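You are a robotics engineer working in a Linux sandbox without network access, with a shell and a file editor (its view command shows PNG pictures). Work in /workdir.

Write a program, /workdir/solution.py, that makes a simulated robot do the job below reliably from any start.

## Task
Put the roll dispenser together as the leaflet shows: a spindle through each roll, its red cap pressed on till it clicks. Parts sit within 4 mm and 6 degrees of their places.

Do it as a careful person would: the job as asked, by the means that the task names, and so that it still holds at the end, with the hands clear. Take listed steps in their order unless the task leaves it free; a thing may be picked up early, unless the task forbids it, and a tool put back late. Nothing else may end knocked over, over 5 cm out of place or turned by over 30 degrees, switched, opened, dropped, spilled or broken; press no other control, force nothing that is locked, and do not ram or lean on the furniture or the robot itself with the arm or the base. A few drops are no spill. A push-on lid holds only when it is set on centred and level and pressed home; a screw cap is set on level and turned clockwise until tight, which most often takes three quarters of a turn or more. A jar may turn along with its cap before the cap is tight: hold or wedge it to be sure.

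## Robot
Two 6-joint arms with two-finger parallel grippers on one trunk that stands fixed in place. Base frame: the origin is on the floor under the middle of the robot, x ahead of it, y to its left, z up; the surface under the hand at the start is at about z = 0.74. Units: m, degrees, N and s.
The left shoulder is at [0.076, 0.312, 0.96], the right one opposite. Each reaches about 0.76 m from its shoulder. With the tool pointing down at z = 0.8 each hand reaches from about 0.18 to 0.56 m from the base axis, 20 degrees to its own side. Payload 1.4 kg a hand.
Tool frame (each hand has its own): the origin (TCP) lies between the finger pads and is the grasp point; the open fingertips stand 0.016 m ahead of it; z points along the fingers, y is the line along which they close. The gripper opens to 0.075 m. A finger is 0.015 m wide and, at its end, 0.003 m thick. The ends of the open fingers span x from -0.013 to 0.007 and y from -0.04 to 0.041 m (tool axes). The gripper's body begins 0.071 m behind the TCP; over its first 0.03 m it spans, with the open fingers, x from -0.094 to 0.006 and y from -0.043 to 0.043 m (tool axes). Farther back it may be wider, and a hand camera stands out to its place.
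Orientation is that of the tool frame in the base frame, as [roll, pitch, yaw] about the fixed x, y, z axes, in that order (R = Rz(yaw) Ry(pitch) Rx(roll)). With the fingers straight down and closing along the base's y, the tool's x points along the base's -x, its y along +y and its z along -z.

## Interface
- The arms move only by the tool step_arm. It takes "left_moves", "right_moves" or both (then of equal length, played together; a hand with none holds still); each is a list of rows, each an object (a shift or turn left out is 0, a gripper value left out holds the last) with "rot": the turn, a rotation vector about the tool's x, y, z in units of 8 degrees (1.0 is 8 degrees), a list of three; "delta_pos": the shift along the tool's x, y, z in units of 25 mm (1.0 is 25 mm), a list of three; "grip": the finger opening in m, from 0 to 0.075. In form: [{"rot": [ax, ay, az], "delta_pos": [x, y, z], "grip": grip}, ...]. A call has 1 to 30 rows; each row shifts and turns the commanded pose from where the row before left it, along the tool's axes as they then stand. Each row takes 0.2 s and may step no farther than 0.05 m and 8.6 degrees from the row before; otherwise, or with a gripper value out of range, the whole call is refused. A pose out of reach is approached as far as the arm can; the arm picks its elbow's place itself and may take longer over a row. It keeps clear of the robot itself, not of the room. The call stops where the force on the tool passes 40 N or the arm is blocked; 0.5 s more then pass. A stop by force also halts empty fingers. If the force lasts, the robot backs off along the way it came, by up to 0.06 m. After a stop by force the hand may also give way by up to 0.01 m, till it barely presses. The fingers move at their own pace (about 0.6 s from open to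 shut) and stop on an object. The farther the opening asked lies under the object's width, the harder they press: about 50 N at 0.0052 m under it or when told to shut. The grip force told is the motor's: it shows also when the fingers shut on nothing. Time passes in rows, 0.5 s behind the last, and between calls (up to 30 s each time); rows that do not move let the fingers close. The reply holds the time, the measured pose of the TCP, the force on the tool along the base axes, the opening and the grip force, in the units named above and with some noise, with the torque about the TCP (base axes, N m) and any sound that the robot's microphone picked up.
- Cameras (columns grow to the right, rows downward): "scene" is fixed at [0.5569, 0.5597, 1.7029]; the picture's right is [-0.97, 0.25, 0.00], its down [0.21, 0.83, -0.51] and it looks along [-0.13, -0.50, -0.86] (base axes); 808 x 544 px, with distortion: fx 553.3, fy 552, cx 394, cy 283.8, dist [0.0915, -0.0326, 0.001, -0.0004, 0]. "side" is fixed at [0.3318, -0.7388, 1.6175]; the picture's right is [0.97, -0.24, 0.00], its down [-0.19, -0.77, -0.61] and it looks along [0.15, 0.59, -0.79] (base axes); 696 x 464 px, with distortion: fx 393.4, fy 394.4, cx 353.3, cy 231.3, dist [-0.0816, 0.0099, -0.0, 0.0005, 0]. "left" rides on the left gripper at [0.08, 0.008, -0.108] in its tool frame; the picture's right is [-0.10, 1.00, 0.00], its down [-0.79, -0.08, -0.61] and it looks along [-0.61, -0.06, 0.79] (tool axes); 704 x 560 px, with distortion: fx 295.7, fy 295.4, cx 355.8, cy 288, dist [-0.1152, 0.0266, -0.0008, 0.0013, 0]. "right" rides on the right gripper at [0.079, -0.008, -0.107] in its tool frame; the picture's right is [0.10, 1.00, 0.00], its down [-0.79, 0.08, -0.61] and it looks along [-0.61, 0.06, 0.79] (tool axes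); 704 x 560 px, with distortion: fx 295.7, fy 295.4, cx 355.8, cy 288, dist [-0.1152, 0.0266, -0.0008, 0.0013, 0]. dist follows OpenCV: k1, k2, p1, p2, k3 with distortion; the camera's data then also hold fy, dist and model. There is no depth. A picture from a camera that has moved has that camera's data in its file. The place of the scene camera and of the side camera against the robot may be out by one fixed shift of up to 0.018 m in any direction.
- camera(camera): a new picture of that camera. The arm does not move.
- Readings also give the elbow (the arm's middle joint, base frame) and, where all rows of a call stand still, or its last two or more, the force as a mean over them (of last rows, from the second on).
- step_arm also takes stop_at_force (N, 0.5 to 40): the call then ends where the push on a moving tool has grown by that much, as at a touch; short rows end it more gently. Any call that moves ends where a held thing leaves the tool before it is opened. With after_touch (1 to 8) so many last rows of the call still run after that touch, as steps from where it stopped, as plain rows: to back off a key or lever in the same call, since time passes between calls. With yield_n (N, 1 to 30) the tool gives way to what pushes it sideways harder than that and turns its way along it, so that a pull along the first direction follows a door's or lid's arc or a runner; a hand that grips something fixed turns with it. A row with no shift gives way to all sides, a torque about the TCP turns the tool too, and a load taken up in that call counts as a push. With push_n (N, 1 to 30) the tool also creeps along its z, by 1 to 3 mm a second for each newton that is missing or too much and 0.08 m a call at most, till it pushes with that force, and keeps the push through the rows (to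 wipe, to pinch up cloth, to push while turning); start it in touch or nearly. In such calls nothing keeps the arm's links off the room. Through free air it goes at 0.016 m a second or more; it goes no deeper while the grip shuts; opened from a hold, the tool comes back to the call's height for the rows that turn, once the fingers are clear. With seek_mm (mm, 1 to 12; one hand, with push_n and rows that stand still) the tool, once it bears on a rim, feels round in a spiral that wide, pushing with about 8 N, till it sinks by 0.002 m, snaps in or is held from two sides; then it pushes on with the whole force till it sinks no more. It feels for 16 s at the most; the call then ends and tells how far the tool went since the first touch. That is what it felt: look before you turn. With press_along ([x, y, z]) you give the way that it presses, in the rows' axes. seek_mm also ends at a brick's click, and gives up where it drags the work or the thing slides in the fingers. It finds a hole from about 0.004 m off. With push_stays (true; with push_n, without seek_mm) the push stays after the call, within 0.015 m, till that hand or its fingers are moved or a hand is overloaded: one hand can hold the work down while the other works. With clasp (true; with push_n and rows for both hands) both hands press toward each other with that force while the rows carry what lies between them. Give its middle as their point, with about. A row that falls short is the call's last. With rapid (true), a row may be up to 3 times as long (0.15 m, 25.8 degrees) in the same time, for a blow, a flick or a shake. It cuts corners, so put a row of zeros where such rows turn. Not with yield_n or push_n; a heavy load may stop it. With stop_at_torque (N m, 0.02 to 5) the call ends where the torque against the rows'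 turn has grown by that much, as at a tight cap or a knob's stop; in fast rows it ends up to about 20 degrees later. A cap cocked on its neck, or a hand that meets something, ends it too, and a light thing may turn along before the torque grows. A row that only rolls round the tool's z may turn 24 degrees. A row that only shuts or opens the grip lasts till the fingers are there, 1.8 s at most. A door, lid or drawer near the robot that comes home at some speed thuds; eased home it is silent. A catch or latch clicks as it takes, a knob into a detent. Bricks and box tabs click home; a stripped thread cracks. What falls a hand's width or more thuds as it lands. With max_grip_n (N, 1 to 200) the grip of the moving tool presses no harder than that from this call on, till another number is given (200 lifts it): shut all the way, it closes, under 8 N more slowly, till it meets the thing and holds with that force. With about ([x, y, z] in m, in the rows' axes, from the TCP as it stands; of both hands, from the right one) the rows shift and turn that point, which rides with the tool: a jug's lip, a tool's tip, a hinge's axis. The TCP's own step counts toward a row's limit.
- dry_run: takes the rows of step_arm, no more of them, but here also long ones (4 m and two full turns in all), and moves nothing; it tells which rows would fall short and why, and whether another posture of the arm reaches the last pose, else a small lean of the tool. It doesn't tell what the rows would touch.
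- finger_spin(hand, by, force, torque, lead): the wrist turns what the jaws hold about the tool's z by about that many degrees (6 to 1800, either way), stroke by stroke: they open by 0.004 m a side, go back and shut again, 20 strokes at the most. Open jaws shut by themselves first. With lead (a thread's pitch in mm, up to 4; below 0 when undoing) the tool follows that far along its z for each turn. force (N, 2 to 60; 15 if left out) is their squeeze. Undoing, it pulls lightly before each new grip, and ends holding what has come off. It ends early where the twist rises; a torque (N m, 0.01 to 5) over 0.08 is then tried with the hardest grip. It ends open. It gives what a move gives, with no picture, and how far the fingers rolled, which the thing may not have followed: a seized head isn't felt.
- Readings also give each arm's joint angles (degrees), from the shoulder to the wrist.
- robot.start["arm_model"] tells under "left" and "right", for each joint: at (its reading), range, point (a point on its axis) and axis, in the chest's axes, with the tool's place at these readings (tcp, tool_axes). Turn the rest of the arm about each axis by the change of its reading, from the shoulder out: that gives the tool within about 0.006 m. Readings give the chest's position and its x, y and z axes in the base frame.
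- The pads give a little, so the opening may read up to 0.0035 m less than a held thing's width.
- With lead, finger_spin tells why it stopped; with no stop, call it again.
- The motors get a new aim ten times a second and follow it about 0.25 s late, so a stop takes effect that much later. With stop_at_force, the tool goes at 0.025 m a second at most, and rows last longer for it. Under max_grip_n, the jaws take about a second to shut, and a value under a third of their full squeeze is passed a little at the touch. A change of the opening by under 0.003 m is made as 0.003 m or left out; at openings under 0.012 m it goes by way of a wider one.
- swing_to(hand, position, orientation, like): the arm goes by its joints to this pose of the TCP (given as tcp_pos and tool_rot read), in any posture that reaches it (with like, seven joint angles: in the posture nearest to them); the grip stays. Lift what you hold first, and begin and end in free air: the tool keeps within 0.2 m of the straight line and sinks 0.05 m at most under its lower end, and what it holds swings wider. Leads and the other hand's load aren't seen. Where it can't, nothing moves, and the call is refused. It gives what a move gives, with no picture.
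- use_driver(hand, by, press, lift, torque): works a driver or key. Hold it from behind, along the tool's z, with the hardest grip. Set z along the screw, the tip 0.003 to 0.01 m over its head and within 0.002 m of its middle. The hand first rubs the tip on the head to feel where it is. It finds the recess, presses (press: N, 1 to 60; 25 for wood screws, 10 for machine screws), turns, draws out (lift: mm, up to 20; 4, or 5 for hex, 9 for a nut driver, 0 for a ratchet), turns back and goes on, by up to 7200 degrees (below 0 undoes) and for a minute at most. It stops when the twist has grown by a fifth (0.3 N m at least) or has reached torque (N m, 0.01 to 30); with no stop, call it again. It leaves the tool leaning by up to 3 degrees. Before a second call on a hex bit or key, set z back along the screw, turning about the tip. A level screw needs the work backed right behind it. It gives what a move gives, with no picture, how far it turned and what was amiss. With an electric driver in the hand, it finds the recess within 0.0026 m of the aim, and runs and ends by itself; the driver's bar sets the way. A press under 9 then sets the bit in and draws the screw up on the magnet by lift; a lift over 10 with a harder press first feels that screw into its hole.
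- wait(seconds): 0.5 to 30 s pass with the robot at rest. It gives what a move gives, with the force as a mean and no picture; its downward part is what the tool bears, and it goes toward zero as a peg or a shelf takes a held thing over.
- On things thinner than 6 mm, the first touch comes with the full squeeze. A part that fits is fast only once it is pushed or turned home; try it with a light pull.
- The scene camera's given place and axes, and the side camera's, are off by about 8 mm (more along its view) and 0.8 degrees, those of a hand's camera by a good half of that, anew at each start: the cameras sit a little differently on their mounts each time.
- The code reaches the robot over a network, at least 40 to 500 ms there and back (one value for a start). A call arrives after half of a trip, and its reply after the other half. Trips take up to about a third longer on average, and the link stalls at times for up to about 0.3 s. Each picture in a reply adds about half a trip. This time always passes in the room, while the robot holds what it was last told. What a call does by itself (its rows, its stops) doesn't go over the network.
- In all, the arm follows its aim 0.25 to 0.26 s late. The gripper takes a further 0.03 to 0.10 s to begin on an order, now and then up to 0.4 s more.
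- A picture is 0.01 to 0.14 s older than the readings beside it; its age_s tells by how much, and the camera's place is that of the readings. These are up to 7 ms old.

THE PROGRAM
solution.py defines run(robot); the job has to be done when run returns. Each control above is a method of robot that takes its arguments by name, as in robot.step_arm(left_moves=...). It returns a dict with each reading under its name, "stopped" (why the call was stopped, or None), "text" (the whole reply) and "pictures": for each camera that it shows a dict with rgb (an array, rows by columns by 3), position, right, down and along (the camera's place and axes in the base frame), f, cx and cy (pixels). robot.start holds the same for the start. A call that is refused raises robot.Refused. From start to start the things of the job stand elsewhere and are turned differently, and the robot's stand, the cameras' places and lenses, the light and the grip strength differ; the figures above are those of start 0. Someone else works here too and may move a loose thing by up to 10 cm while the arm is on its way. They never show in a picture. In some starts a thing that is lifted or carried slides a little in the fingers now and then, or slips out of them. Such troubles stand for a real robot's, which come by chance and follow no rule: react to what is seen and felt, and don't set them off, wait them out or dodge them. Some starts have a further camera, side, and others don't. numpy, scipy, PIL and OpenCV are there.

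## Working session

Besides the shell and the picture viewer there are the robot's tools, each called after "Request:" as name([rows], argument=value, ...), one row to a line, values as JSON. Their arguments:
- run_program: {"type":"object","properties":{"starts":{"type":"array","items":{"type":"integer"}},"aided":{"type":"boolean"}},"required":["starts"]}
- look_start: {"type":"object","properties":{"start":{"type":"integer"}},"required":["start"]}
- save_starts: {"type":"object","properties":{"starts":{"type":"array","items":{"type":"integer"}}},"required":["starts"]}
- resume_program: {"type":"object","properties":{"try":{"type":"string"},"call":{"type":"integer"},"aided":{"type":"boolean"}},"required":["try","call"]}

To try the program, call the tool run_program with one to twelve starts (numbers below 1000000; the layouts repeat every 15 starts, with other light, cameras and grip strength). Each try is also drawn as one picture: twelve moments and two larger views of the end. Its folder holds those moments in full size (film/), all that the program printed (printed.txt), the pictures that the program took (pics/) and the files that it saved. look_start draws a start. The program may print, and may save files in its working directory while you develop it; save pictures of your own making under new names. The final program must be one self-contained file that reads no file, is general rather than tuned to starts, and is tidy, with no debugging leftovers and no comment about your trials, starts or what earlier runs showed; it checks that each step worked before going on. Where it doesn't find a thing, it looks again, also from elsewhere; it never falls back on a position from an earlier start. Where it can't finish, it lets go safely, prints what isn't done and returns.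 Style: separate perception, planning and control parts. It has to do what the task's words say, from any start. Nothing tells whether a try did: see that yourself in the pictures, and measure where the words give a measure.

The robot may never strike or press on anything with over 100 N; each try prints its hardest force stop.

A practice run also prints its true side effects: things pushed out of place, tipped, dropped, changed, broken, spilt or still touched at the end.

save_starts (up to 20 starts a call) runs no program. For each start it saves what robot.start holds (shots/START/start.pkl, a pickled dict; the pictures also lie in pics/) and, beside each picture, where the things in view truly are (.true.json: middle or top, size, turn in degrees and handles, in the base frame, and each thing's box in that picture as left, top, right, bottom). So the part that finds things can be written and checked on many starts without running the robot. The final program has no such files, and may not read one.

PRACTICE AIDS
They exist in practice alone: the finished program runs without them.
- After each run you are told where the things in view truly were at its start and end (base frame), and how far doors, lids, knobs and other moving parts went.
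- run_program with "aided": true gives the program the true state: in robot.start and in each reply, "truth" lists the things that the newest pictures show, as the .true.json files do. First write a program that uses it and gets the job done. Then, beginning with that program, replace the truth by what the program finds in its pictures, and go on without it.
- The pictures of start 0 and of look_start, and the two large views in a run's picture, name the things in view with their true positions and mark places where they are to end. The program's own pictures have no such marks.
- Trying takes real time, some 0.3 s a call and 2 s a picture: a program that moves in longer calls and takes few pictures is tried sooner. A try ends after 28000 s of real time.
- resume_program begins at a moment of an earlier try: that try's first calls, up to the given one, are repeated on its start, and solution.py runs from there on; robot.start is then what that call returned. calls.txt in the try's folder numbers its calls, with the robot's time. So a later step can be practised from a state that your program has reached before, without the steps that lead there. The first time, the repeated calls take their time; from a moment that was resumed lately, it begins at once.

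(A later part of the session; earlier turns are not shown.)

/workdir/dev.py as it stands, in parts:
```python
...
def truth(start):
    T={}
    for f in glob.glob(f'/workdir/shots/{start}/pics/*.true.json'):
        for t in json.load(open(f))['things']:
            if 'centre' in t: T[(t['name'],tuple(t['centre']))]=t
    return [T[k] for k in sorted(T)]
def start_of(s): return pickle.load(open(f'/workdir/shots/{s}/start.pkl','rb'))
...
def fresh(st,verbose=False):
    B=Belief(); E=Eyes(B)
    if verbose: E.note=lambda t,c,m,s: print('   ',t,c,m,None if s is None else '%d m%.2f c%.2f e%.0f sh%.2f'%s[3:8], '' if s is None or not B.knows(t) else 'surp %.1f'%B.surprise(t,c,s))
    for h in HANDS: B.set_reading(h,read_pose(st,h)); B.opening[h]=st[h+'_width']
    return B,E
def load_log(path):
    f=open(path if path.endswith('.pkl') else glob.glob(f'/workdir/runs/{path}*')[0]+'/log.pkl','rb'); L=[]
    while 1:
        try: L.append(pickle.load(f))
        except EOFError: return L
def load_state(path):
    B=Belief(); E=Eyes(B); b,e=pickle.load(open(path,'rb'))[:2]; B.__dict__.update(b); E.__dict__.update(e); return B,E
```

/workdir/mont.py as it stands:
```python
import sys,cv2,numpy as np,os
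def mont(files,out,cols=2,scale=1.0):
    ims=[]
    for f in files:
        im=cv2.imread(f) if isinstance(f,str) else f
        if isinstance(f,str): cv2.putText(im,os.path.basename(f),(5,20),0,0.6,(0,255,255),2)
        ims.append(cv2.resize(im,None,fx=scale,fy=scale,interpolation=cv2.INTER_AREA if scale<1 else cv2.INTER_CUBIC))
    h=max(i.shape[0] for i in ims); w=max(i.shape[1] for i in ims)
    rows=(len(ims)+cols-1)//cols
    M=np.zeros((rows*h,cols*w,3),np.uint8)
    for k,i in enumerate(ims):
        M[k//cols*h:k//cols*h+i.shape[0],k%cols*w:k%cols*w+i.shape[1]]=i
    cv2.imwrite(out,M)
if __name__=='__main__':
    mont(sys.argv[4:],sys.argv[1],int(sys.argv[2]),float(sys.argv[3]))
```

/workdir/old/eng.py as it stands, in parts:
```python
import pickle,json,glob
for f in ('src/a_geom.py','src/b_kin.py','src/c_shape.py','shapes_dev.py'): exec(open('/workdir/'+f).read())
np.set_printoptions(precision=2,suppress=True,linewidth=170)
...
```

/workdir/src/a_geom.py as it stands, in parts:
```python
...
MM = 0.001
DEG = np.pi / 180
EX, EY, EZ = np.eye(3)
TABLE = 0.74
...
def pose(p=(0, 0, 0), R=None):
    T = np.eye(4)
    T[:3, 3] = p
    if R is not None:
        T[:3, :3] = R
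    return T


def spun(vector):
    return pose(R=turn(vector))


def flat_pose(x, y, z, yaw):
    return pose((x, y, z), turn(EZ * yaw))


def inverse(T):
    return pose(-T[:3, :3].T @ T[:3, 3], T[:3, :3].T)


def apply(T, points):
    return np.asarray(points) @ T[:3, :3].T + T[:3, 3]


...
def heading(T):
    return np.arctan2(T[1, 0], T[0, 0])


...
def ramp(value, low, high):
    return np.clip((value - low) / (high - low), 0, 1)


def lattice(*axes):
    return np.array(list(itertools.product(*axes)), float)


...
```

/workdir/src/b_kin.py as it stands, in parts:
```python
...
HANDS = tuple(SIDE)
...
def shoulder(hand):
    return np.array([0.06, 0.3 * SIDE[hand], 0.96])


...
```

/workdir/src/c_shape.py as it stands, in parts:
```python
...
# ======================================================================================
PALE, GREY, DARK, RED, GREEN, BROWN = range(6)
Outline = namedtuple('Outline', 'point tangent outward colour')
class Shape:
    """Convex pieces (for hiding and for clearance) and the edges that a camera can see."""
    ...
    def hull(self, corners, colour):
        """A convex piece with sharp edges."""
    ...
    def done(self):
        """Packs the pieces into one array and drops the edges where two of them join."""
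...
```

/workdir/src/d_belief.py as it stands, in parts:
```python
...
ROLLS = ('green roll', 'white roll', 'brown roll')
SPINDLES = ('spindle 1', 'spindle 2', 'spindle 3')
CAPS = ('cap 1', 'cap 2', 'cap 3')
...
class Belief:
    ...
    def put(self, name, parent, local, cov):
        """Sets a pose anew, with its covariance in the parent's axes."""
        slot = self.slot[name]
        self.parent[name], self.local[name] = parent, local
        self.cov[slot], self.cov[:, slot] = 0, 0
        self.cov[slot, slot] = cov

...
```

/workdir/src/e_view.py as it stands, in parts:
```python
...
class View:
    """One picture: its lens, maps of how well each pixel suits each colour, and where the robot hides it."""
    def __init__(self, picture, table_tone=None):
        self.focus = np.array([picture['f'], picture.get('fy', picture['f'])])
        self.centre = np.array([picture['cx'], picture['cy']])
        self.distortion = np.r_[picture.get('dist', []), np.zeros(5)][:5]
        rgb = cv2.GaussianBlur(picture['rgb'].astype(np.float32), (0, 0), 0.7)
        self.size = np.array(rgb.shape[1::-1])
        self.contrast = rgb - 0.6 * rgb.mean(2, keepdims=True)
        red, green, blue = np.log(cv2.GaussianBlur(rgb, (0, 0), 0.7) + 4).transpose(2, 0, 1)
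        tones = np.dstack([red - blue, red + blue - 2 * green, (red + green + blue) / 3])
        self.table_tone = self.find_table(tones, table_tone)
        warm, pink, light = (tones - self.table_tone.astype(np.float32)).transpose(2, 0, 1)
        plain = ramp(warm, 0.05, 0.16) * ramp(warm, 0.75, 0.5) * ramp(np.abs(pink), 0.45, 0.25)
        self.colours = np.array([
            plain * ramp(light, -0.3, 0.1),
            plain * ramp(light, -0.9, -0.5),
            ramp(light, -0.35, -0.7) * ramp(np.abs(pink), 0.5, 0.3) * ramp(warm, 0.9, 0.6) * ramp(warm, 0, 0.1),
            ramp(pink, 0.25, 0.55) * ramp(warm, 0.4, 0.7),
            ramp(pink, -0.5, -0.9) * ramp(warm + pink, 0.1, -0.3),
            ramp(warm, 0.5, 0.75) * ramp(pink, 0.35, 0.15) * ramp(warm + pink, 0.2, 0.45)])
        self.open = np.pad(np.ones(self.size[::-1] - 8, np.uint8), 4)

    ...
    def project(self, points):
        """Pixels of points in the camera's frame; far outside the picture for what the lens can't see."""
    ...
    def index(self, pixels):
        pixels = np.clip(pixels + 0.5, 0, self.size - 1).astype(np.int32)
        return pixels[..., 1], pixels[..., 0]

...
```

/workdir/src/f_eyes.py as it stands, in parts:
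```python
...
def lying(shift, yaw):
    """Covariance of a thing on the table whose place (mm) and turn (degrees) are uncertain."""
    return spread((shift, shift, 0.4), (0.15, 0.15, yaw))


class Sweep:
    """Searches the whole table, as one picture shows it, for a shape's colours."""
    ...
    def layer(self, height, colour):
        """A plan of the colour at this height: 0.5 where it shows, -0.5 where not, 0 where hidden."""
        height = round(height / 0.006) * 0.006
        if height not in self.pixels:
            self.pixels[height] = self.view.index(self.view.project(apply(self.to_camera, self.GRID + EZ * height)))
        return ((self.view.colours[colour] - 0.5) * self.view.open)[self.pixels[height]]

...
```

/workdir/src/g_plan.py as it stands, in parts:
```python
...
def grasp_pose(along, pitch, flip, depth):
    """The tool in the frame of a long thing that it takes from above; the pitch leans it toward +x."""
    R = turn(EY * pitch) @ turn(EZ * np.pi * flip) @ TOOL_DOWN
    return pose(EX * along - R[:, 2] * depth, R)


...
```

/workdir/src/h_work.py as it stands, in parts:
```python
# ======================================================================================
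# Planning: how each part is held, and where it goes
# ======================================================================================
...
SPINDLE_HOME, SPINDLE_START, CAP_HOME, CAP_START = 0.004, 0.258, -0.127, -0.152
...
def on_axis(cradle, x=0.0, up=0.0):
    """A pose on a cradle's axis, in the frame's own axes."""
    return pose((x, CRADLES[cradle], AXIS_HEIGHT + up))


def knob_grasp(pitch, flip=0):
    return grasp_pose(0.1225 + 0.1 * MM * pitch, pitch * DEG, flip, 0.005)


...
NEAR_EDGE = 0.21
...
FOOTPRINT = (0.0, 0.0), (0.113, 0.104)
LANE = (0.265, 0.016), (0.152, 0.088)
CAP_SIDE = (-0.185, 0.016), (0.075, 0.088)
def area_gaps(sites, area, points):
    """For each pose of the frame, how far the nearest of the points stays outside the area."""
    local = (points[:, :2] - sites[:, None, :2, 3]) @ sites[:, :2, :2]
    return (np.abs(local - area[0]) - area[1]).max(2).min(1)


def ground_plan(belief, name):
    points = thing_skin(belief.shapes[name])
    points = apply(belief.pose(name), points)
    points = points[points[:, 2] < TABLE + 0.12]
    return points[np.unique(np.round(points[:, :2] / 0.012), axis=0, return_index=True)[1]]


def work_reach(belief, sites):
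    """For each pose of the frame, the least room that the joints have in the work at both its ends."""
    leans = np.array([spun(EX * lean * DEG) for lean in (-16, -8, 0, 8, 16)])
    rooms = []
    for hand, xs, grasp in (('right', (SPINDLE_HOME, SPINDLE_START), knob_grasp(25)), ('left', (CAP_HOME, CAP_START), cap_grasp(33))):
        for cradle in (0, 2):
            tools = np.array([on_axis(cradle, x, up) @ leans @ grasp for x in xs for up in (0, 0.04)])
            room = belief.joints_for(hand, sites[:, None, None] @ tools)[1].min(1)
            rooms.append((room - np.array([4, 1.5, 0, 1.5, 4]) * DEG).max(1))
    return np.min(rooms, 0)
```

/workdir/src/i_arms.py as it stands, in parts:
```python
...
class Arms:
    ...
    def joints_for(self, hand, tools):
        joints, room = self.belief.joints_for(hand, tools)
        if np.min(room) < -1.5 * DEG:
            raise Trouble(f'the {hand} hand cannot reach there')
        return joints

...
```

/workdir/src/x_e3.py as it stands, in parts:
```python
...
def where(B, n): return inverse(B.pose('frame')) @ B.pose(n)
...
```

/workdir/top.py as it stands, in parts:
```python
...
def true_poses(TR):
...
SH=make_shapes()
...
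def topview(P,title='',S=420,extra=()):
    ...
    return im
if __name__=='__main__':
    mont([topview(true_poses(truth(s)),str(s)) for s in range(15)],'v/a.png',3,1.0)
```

View /workdir/v/a.png

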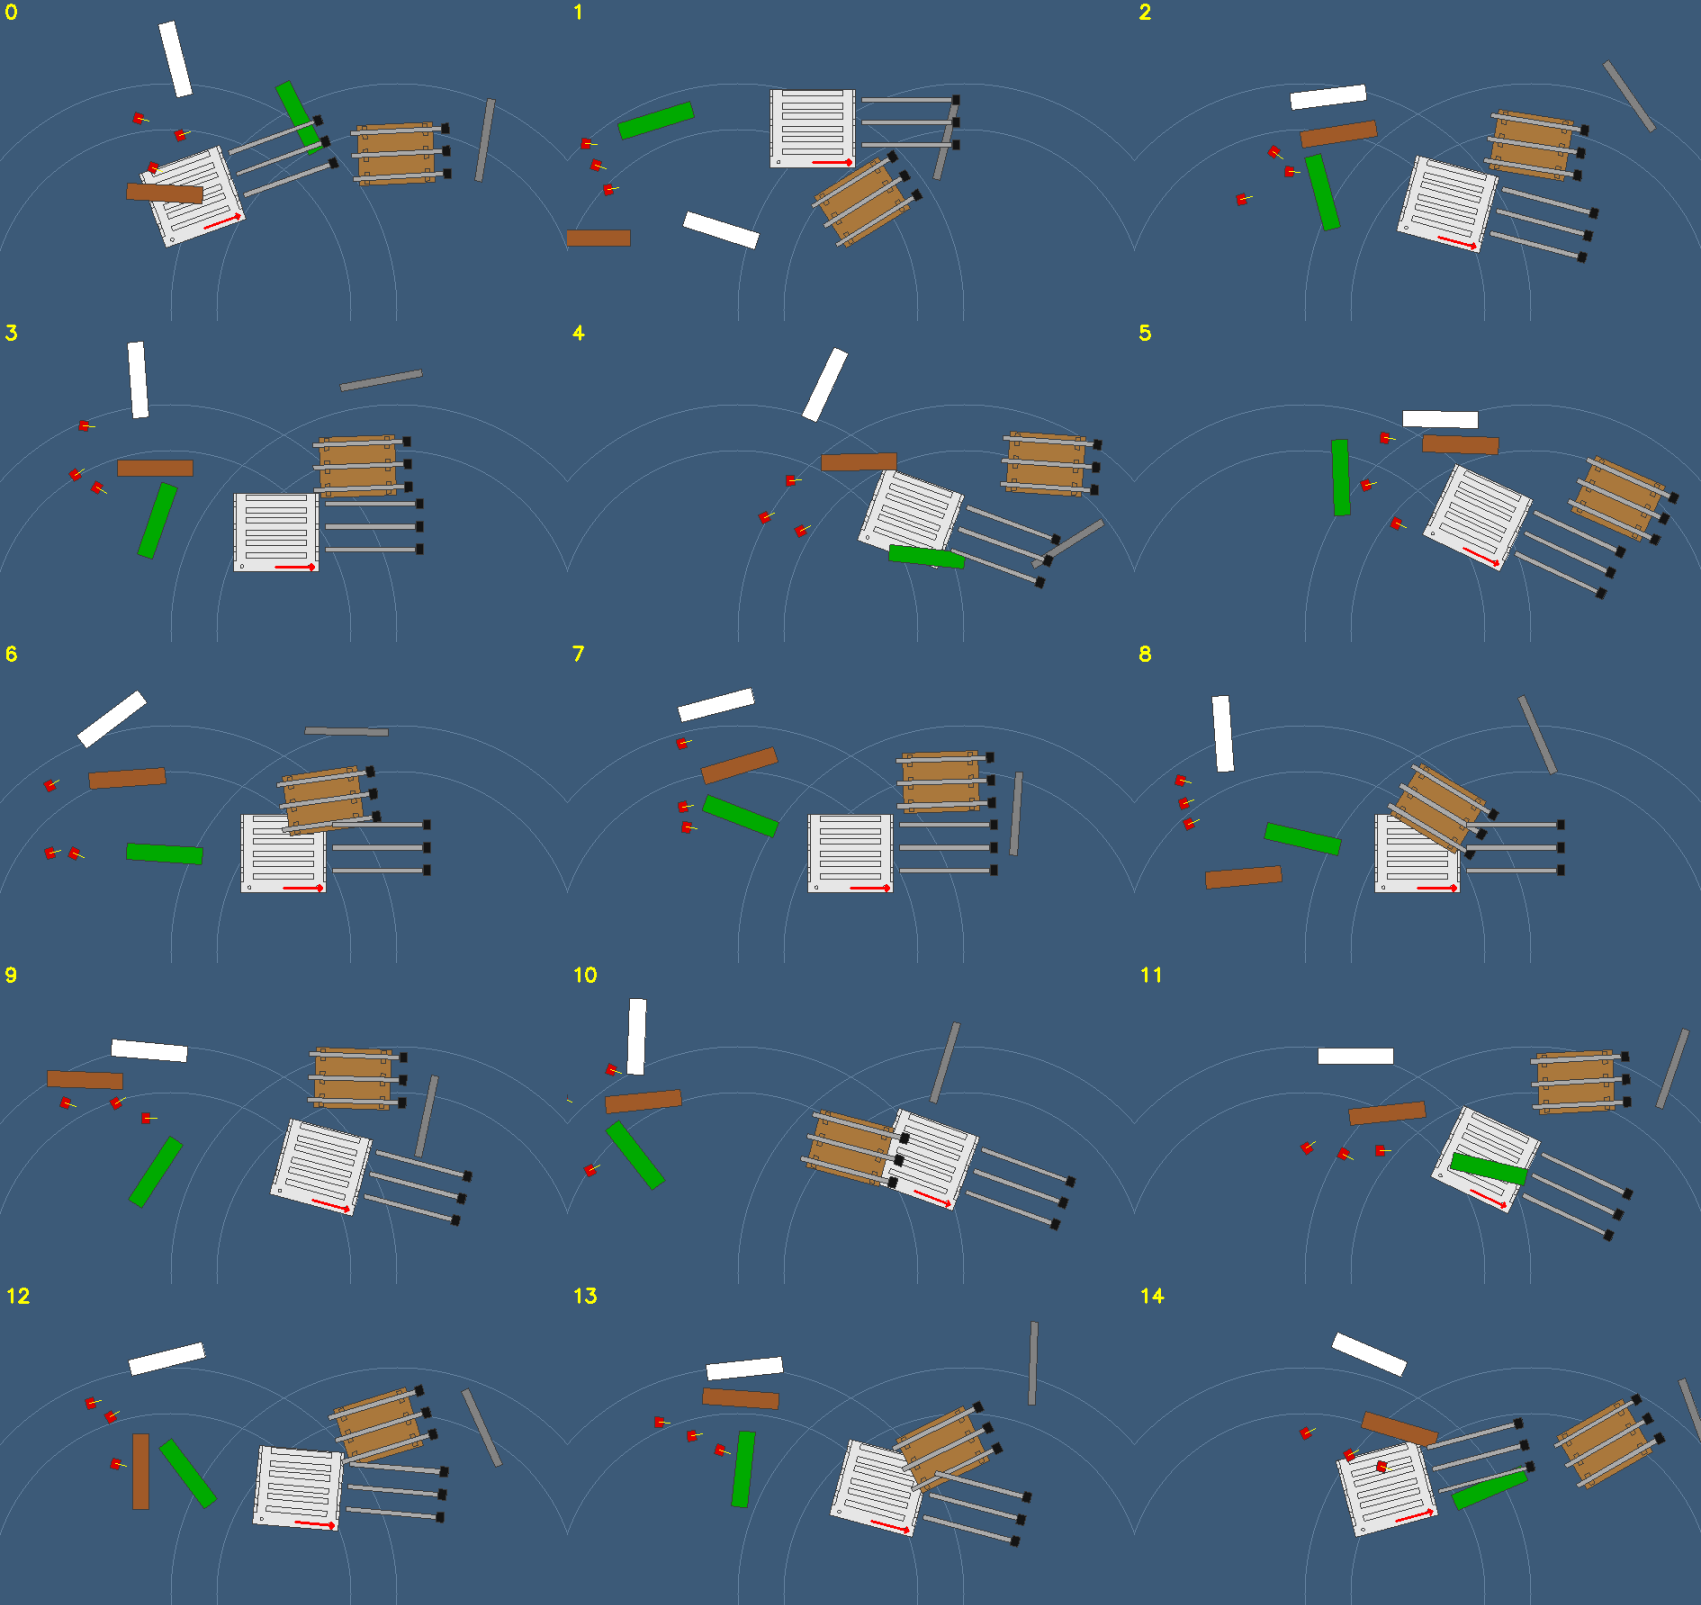

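```bash
cd /workdir && python3 - <<'E'
s=open('src/h_work.py').read()
a=s.index("def knob_grasp"); b=s.index("# ======================================================================================\n# Planning: room")
s=s[:a]+'''# The fingers point down and toward the frame, and stay behind the face that meets its wall.
KNOB_GRASPS = np.array([grasp_pose(along * MM, pitch * DEG, flip, 0.006) for along, pitch, flip in
                        [(125.5, 25, 0), (124.5, 16, 0), (126.5, 33, 0), (130, 33, 1), (128, 40, 1)]])
CAP_GRASPS = np.array([grasp_pose(along * MM, -pitch * DEG, flip, 0.006) for along, pitch, flip in
                       [(-2, 33, 1), (-1.5, 25, 1), (-2.5, 40, 1), (-6, 33, 0), (-4, 40, 0)]])
END_GRASP_COSTS = np.array([0, 0.3, 0.3, 0.5, 0.8])


'''+s[b:]
a=s.index("def work_reach")
s=s[:a]+'''def work_reach(belief, sites):
    """For each pose of the frame, the least room that the joints have in the work at both its ends."""
    leans = np.array([spun(EX * lean * DEG) for lean in (-21, -10, 0, 10)])
    rooms = []
    for hand, xs, grasps in (('right', (SPINDLE_HOME, SPINDLE_START), KNOB_GRASPS), ('left', (CAP_HOME, CAP_START), CAP_GRASPS)):
        for cradle in (0, 2):
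            tools = np.array([on_axis(cradle, x, up) @ leans[:, None] @ grasps[[0, 3]] for x in xs for up in (0.02,)])
            room = belief.joints_for(hand, sites[:, None, None, None] @ tools)[1].min(1)
            rooms.append((room - np.array([4, 1.5, 0, 1.5])[:, None] * DEG).max((1, 2)))
    return np.min(rooms, 0)
'''
open('src/h_work.py','w').write(s)
E
cat > t6.py <<'E'
exec(open('top.py').read().split("if __name__")[0])
def world(s):
    B,E=fresh(start_of(s))
    for n,T in true_poses(truth(s)).items(): B.put(n,None,T,lying(1,1))
    return B
sites=np.array([flat_pose(x,y,TABLE,a*DEG) for x,y,a in lattice(np.arange(.32,.58,.02),np.arange(-.3,.4,.02),range(-150,-29,5))])
B=world(0); t=time.time(); room=work_reach(B,sites); print(time.time()-t,len(sites))
ok=(room>3*DEG)&((sites@[-.113,-.104,0,1])[:,0]>NEAR_EDGE)&((sites@[.113,-.104,0,1])[:,0]>NEAR_EDGE)
sites,room=sites[ok],room[ok]; print(len(sites))
for a in range(-150,-29,10):
    m=np.abs(np.arctan2(sites[:,1,0],sites[:,0,0])/DEG-a)<1
    if m.any(): k=np.flatnonzero(m)[room[m].argmax()]; print(a,m.sum(),sites[m][:,:2,3].min(0),sites[m][:,:2,3].max(0),'best',sites[k][:2,3],room[k]/DEG)
ims=[]
MOUTH=(.143,.016),(.03,.088)
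for s in range(15):
    B=world(s)
    fixed=np.vstack([ground_plan(B,n) for n in ('rest',*SPINDLES)])
    gap=np.min([area_gaps(sites,a,fixed)-m for a,m in ((FOOTPRINT,.01),(MOUTH,0),(CAP_SIDE,0))],0)
    lane=area_gaps(sites,LANE,fixed)
    n_rel=sum(area_gaps(sites,FOOTPRINT,ground_plan(B,n))<.03 for n in ROLLS)+sum(np.min([area_gaps(sites,a,ground_plan(B,n))-m for a,m in ((FOOTPRINT,.03),(LANE,.01),(CAP_SIDE,.01))],0)<0 for n in (*CAPS,'bar'))
    cost=3*ramp(gap,.04,0)**2+np.where(gap<0,10-gap*100,0)+3*ramp(room,14*DEG,3*DEG)**2+.6*n_rel+ramp(lane,.02,0)
    k=cost.argmin(); print(s,sites[k][:2,3],'%.0f'%(heading(sites[k])/DEG),'gap %.0f lane %.0f room %.0f relays %d cost %.1f'%(gap[k]/MM,lane[k]/MM,room[k]/DEG,n_rel[k],cost[k]))
    P=true_poses(truth(s)); P['frame']=sites[k]
    ims.append(topview(P,str(s),extra=[('spindle 1',SH['spindle 1'],sites[k]@on_axis(c,SPINDLE_START)) for c in range(3)]))
mont(ims,'v/a.png',3,.9)
E
python3 t6.py
```

```text
1.3652935028076172 11375
1161
-120 18 [ 0.36 -0.14] [0.4  0.08] best [0.38 0.  ] 10.151925557617039
-110 88 [ 0.36 -0.24] [0.46 0.26] best [0.36 0.06] 21.011348670105402
-100 181 [ 0.34 -0.24] [0.5  0.32] best [0.36 0.12] 29.642710889347384
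-90 198 [ 0.32 -0.18] [0.52 0.36] best [0.32 0.18] 34.048030583698164
-80 88 [ 0.34 -0.1 ] [0.46 0.3 ] best [0.34 0.2 ] 24.394890095987588
-70 11 [0.36 0.12] [0.38 0.24] best [0.36 0.18] 11.654456020165656
0 [0.36 0.02] -120 gap 31 lane 31 room 9 relays 0 cost 0.7
1 [0.32 0.32] -90 gap 45 lane -88 room 15 relays 1 cost 1.6
2 [0.36 0.02] -115 gap 40 lane 50 room 13 relays 0 cost 0.0
3 [0.34 0.12] -105 gap 23 lane 23 room 20 relays 0 cost 0.6
4 [0.32 0.32] -90 gap 542 lane 298 room 15 relays 2 cost 1.2
5 [ 0.36 -0.16] -115 gap 30 lane 16 room 11 relays 1 cost 1.2
6 [0.32 0.24] -90 gap 57 lane -58 room 29 relays 1 cost 1.6
7 [0.34 0.06] -105 gap 30 lane 31 room 17 relays 0 cost 0.2
8 [0.32 0.3 ] -90 gap 48 lane -68 room 19 relays 2 cost 2.2
9 [0.32 0.1 ] -90 gap 64 lane 67 room 15 relays 0 cost 0.0
10 [0.32 0.34] -90 gap 35 lane -87 room 11 relays 0 cost 1.3
11 [ 0.34 -0.22] -105 gap 48 lane 58 room 17 relays 1 cost 0.6
12 [0.34 0.1 ] -105 gap 54 lane 22 room 22 relays 1 cost 0.6
13 [0.34 0.08] -75 gap 39 lane -88 room 18 relays 0 cost 1.0
14 [0.32 0.14] -90 gap 328 lane 84 room 26 relays 2 cost 1.2
```

View /workdir/v/a.png

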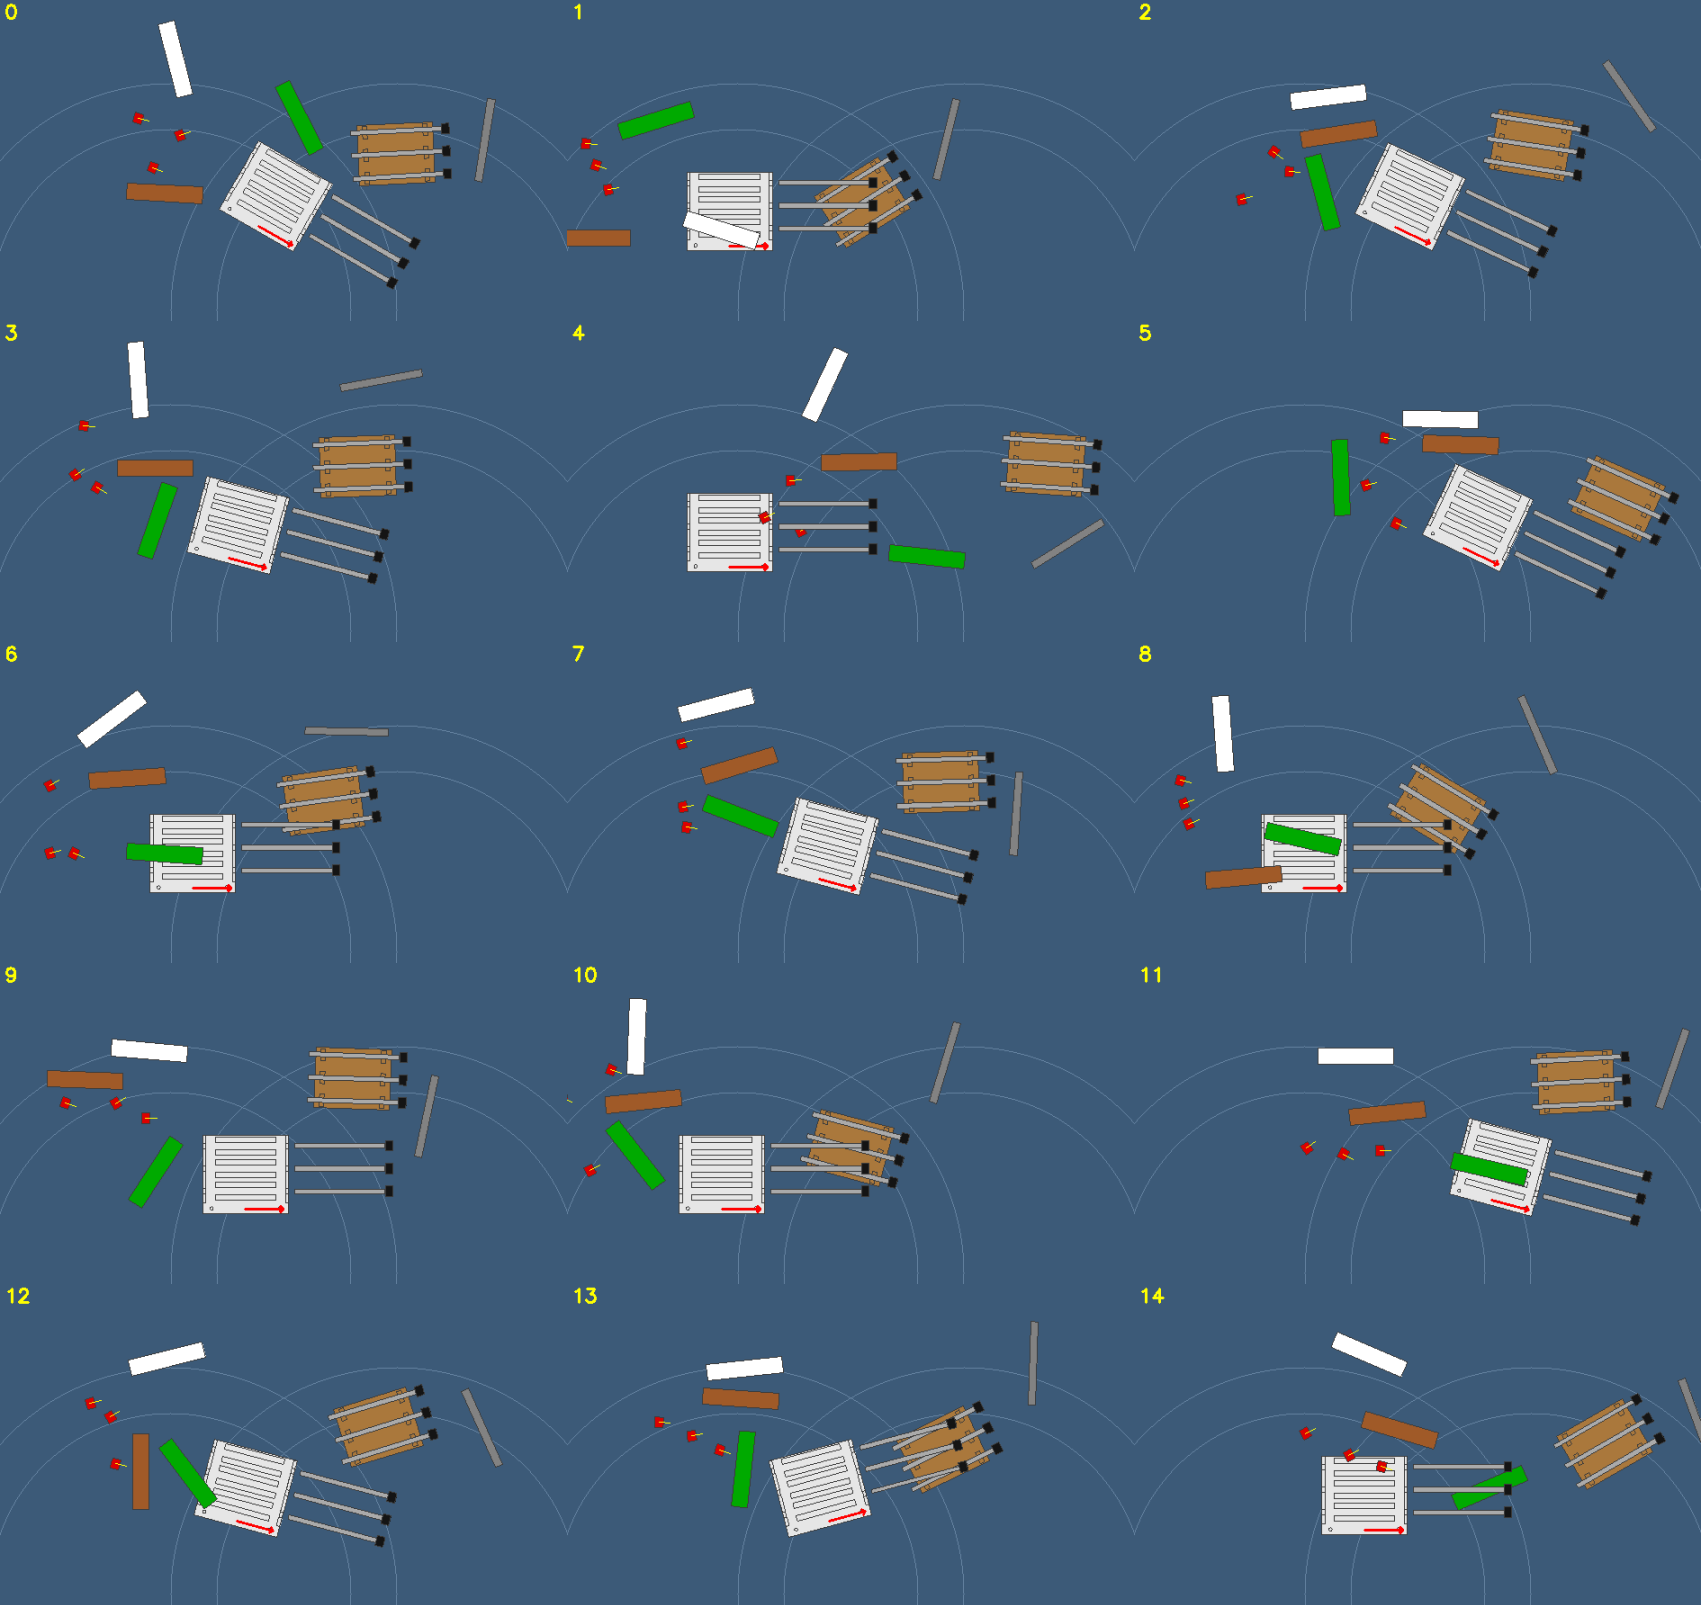

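```bash
cd /workdir && cat > t6.py <<'E'
exec(open('dev.py').read())
ims=[]
for s in (0,7):
  st=start_of(s); B,E=fresh(st)
  for c in ('scene','side'):
    p=st['pictures'][c]; v=View(p); T=pose(p['position'],np.c_[p['right'],p['down'],p['along']])
    im=(255*(p['rgb'][:,:,::-1]/255.)**.55).astype(np.uint8).copy()
    for z,col in ((.89,(0,0,255)),):
      for x in (-.1,0,.1,.15):
        u=v.project(apply(inverse(T),np.c_[np.full(21,x),np.linspace(-.5,.5,21),np.full(21,z)]))
        for k,a in enumerate(u): cv2.circle(im,tuple(a.round().astype(int).tolist()),2 if k%2==0 else 1,col,-1)
    for h in HANDS: cv2.circle(im,tuple(v.project(apply(inverse(T),shoulder(h))).round().astype(int).tolist()),3,(0,255,0),-1)
    ims.append(im)
mont(ims,'v/a.png',2,1.0)
E
python3 t6.py
```

```text
(no output)
```

View /workdir/v/a.png

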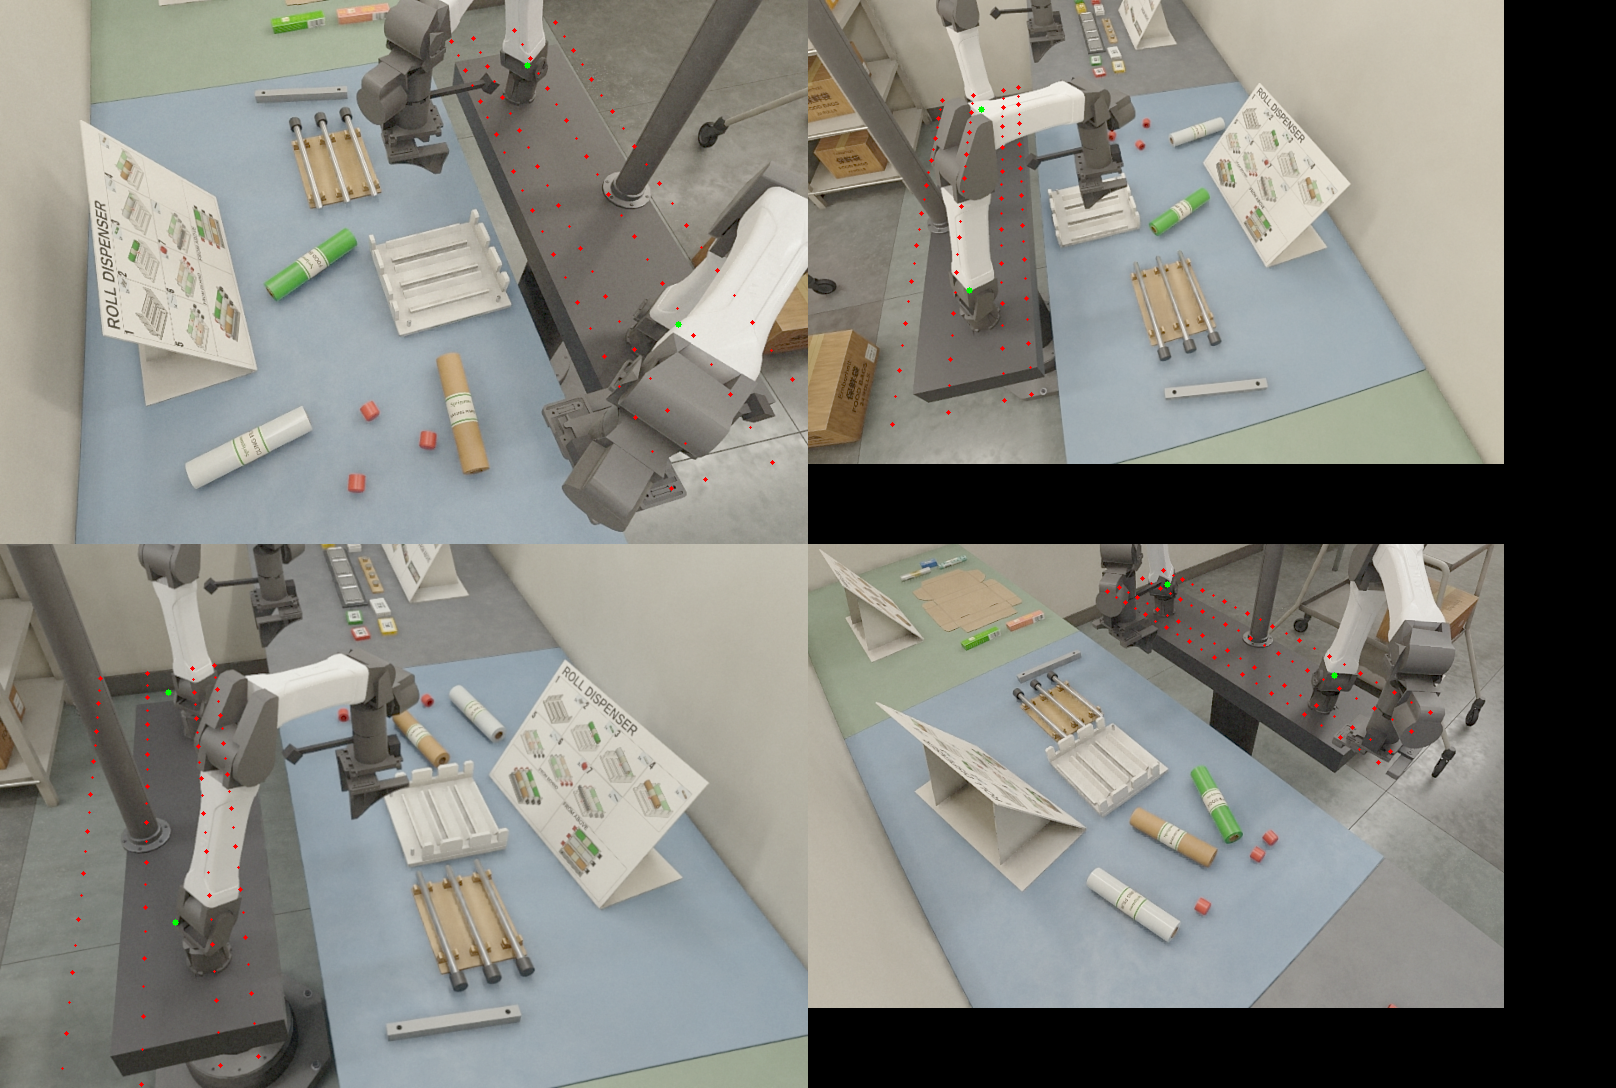

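```bash
cd /workdir && cat > t6.py <<'E'
exec(open('dev.py').read())
ims=[]
B,E=load_state('runs/007_start7/cap2.pkl'); st=start_of(7)
L5=load_log('005'); st=L5[0][2]
print(B.pose('shoulder left')[:3,3]/MM,B.pose('shoulder right')[:3,3]/MM)
x0,x1,y1,z0,z1=[float(a) for a in sys.argv[1:]]
box=Shape(20.).hull(lattice((x0,x1),(-y1,y1),(z0,z1)),DARK).done()
def draw(p,c,B):
    v=View(p); T=B.pose('camera '+c)
    im=(255*(p['rgb'][:,:,::-1]/255.)**.5).astype(np.uint8).copy()
    for a in v.project(apply(inverse(T),box.creases[0])): cv2.circle(im,tuple(a.round().astype(int).tolist()),1,(0,0,255),-1)
    return im
for c in ('scene','side'): ims.append(draw(st['pictures'][c],c,B))
L=load_log('007')
for i in (16,90):
    B,E=load_state(f'runs/007_start7/pre{i}.pkl'); ims.append(draw(L[i][2]['pictures']['left'],'left',B))
mont(ims,'v/a.png',2,1.0)
E
python3 t6.py -100 160 450 840 890
```

```text
[ 59.69 303.25 958.07] [  67.6  -296.88  958.91]
```

View /workdir/v/a.png

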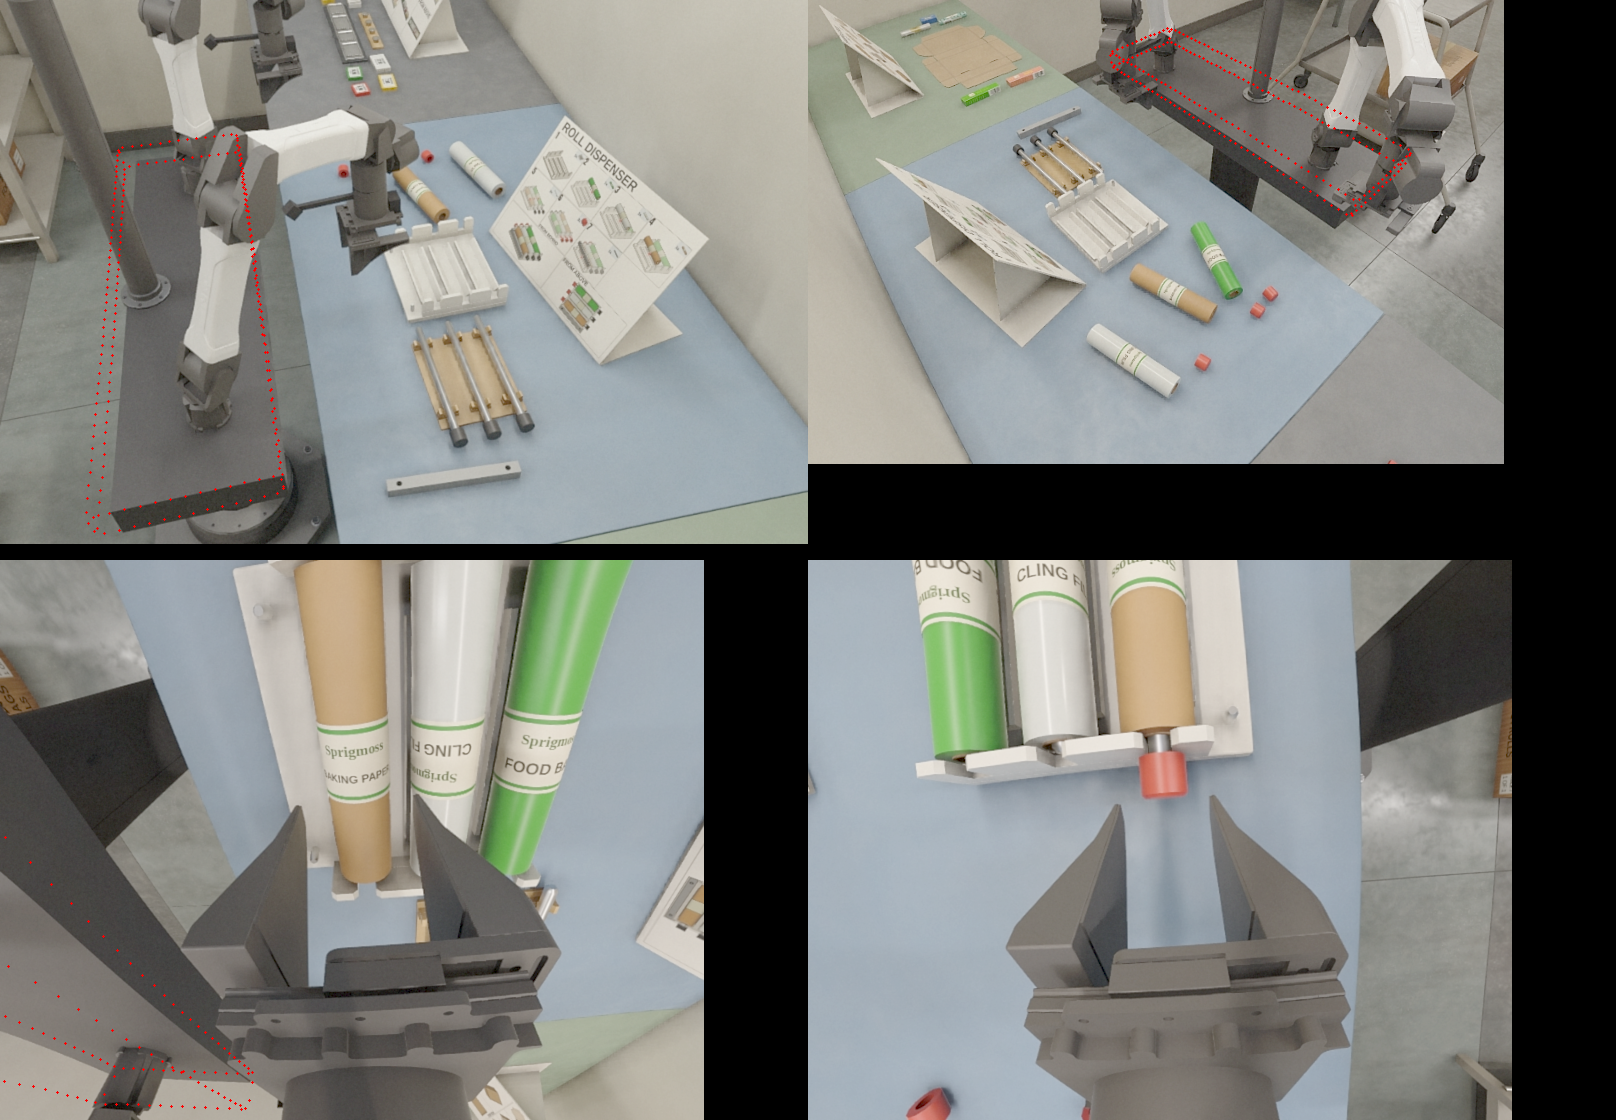

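```bash
cd /workdir && cat > t6.py <<'E'
exec(open('dev.py').read())
from scipy.optimize import least_squares
B,E=load_state('runs/007_start7/cap2.pkl'); st=load_log('005')[0][2]
L=load_log('007'); B2,_=load_state('runs/007_start7/pre16.pkl')
V={'scene':(View(st['pictures']['scene']),B.pose('camera scene')),'side':(View(st['pictures']['side']),B.pose('camera side')),'left':(View(L[16][2]['pictures']['left']),B2.pose('camera left'))}
def res(a):
    x,z,y,zb,xb=a; o=[]
    for c,P,u in (('scene',(x,-y,z),(291,476)),('scene',(xb,-y,z),(111,513)),('scene',(xb,-y,zb),(122,532)),('side',(x,y,z),(532,216)),('side',(x,y,zb),(530,228)),('left',(x,-y,z),(250,524))):
        v,T=V[c]; o+=list(v.project(apply(inverse(T),np.array(P)))-u)
    return o
r=least_squares(res,[.17,.86,.45,.82,-.08]); print(r.x*1000,r.fun)
# table's near edge
v,T=V['scene']
for u in ((339,540),(305,340)):
    r=least_squares(lambda a:v.project(apply(inverse(T),np.array([*a,.74])))-u,[.2,0]); print(r.x*1000)
for s in range(15): 
    st=start_of(s); print(s,st['chest position'],st['left_tcp_pos'],st['right_tcp_pos'],st['left_tool_rot'],'side' in st['pictures'])
E
python3 t6.py
```

```text
[171.09 856.31 434.11 801.62 -77.11] [-1.92 -1.11  0.24  1.98  0.34  0.49  3.09 -5.58 -2.4  -1.95  5.03 -1.75]
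[ 227.76 -494.22]
[230.65 -82.58]
0 [-0.0, -0.0001, 0.96] [0.2436, 0.481, 1.0213] [0.3199, -0.0954, 0.9643] [179.6, 0.0, -179.8] True
1 [-0.0001, 0.0001, 0.9599] [0.1875, 0.628, 0.9636] [0.272, 0.0326, 0.9633] [179.5, -0.1, -179.7] True
2 [-0.0001, -0.0001, 0.96] [0.2513, 0.475, 1.0135] [0.3094, -0.1292, 0.9631] [179.5, 0.0, -179.8] True
3 [-0.0002, 0.0, 0.9601] [0.2068, 0.5147, 0.9917] [0.2977, -0.3987, 0.9608] [179.4, -0.1, -179.7] True
4 [-0.0, -0.0002, 0.9601] [0.2745, 0.0076, 0.9631] [0.2903, -0.2678, 0.9628] [-179.9, 0.4, 179.8] True
5 [0.0003, 0.0001, 0.9599] [0.3134, 0.3582, 0.9616] [0.1685, -0.5389, 0.9642] [179.5, -0.1, -179.6] True
6 [0.0002, -0.0001, 0.96] [0.2853, 0.3667, 0.9896] [0.3123, -0.3596, 0.9836] [179.9, -0.4, 179.7] True
7 [0.0001, 0.0, 0.96] [0.2276, 0.5028, 0.9624] [0.3233, -0.09, 0.963] [179.4, -0.2, -179.6] True
8 [0.0, 0.0001, 0.96] [0.3177, 0.3696, 0.9642] [0.2708, 0.0325, 0.9648] [-179.8, 0.1, 179.8] True
9 [-0.0, 0.0002, 0.9601] [0.2183, 0.5064, 0.963] [0.2928, -0.4103, 0.9614] [179.6, 0.0, -179.6] True
10 [-0.0, 0.0, 0.96] [0.1573, 0.5451, 0.9636] [0.2726, 0.0038, 0.9642] [179.5, -0.2, -179.7] True
11 [0.0, 0.0001, 0.9601] [0.2893, 0.4159, 0.9615] [0.2233, -0.5049, 0.9627] [179.6, -0.1, -179.7] True
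12 [-0.0, -0.0, 0.96] [0.3111, 0.2432, 1.0197] [0.2853, -0.4226, 0.9964] [-179.8, 0.1, 179.7] True
13 [0.0001, 0.0001, 0.9598] [0.2326, 0.4914, 1.003] [0.2688, -0.0533, 0.9961] [179.4, -0.1, -179.8] True
14 [0.0, -0.0, 0.96] [0.2978, 0.3978, 0.9593] [0.3105, -0.2427, 0.9631] [179.6, -0.3, -179.7] True
```

```bash
cd /workdir && python3 - <<'E'
s=open('src/e_view.py').read()
s=s.replace('''            ramp(warm, 0.5, 0.75) * ramp(pink, 0.35, 0.15) * ramp(warm + pink, 0.2, 0.45)])''','''            ramp(warm, 0.5, 0.75) * ramp(pink, 0.35, 0.15) * ramp(warm + pink, 0.2, 0.45),
            ramp(warm, 0.16, 0.08) * ramp(np.abs(pink), 0.16, 0.08) * ramp(light, -0.8, -0.5)])''')
open('src/e_view.py','w').write(s)
s=open('src/c_shape.py').read()
s=s.replace("PALE, GREY, DARK, RED, GREEN, BROWN = range(6)","PALE, GREY, DARK, RED, GREEN, BROWN, BLUE = range(7)")
open('src/c_shape.py','w').write(s)
E
cat > t6.py <<'E'
exec(open('dev.py').read())
ims=[]
for s in range(15):
    st=start_of(s); row=[]; out=[]
    for c in ('scene','side'):
        p=st['pictures'][c]; v=View(p); T=pose(p['position'],np.c_[p['right'],p['down'],p['along']])
        sw=Sweep(v,T); m=(sw.layer(TABLE,BLUE)>0).reshape(len(sw.XS),-1).astype(np.uint8)
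        row.append(m)
        m=cv2.morphologyEx(m,cv2.MORPH_OPEN,np.ones((7,7),np.uint8)); n,lab,stats,_=cv2.connectedComponentsWithStats(m)
        P=sw.GRID[lab.ravel()==1+stats[1:,4].argmax()]
        out.append((P.min(0)[:2],P.max(0)[:2]))
    print(s,*out)
    ims.append(np.dstack([row[0],row[1],row[1]])[::-1,::-1]*255)
mont([np.ascontiguousarray(i) for i in ims],'v/a.png',3,1.0)
E
python3 t6.py
```

```text
0 (array([ 0.17, -0.67]), array([1.  , 0.52])) (array([ 0.17, -0.62]), array([0.99, 0.09]))
1 (array([ 0.13, -0.4 ]), array([0.96, 0.8 ])) (array([0.12, 0.07]), array([0.97, 0.81]))
2 (array([ 0.17, -0.65]), array([0.91, 0.56])) (array([ 0.16, -0.2 ]), array([0.98, 0.59]))
3 (array([ 0.19, -0.55]), array([1.04, 0.69])) (array([ 0.22, -0.1 ]), array([0.99, 0.68]))
4 (array([ 0.12, -0.87]), array([0.94, 0.33])) (array([ 0.11, -0.92]), array([0.96, 0.32]))
5 (array([ 0.2 , -0.92]), array([1.01, 0.24])) (array([ 0.28, -0.48]), array([1.03, 0.29]))
6 (array([ 0.21, -0.41]), array([1.02, 0.72])) (array([ 0.18, -0.05]), array([1.03, 0.76]))
7 (array([ 0.26, -0.58]), array([1.05, 0.62])) (array([ 0.23, -0.58]), array([1.05, 0.63]))
8 (array([ 0.17, -0.41]), array([1.  , 0.79])) (array([ 0.18, -0.41]), array([1.  , 0.78]))
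9 (array([ 0.16, -0.12]), array([0.97, 0.67])) (array([ 0.19, -0.56]), array([1.02, 0.66]))
10 (array([ 0.16, -0.31]), array([0.97, 0.86])) (array([ 0.18, -0.32]), array([1.  , 0.88]))
11 (array([ 0.17, -0.77]), array([1.02, 0.48])) (array([ 0.19, -0.77]), array([1.01, 0.4 ]))
12 (array([ 0.21, -0.19]), array([1.03, 0.62])) (array([ 0.23, -0.59]), array([1.05, 0.62]))
13 (array([ 0.24, -0.54]), array([0.86, 0.64])) (array([0.22, 0.14]), array([1.05, 0.62]))
14 (array([ 0.18, -0.81]), array([1.01, 0.4 ])) (array([ 0.18, -0.82]), array([1.02, 0.39]))
```

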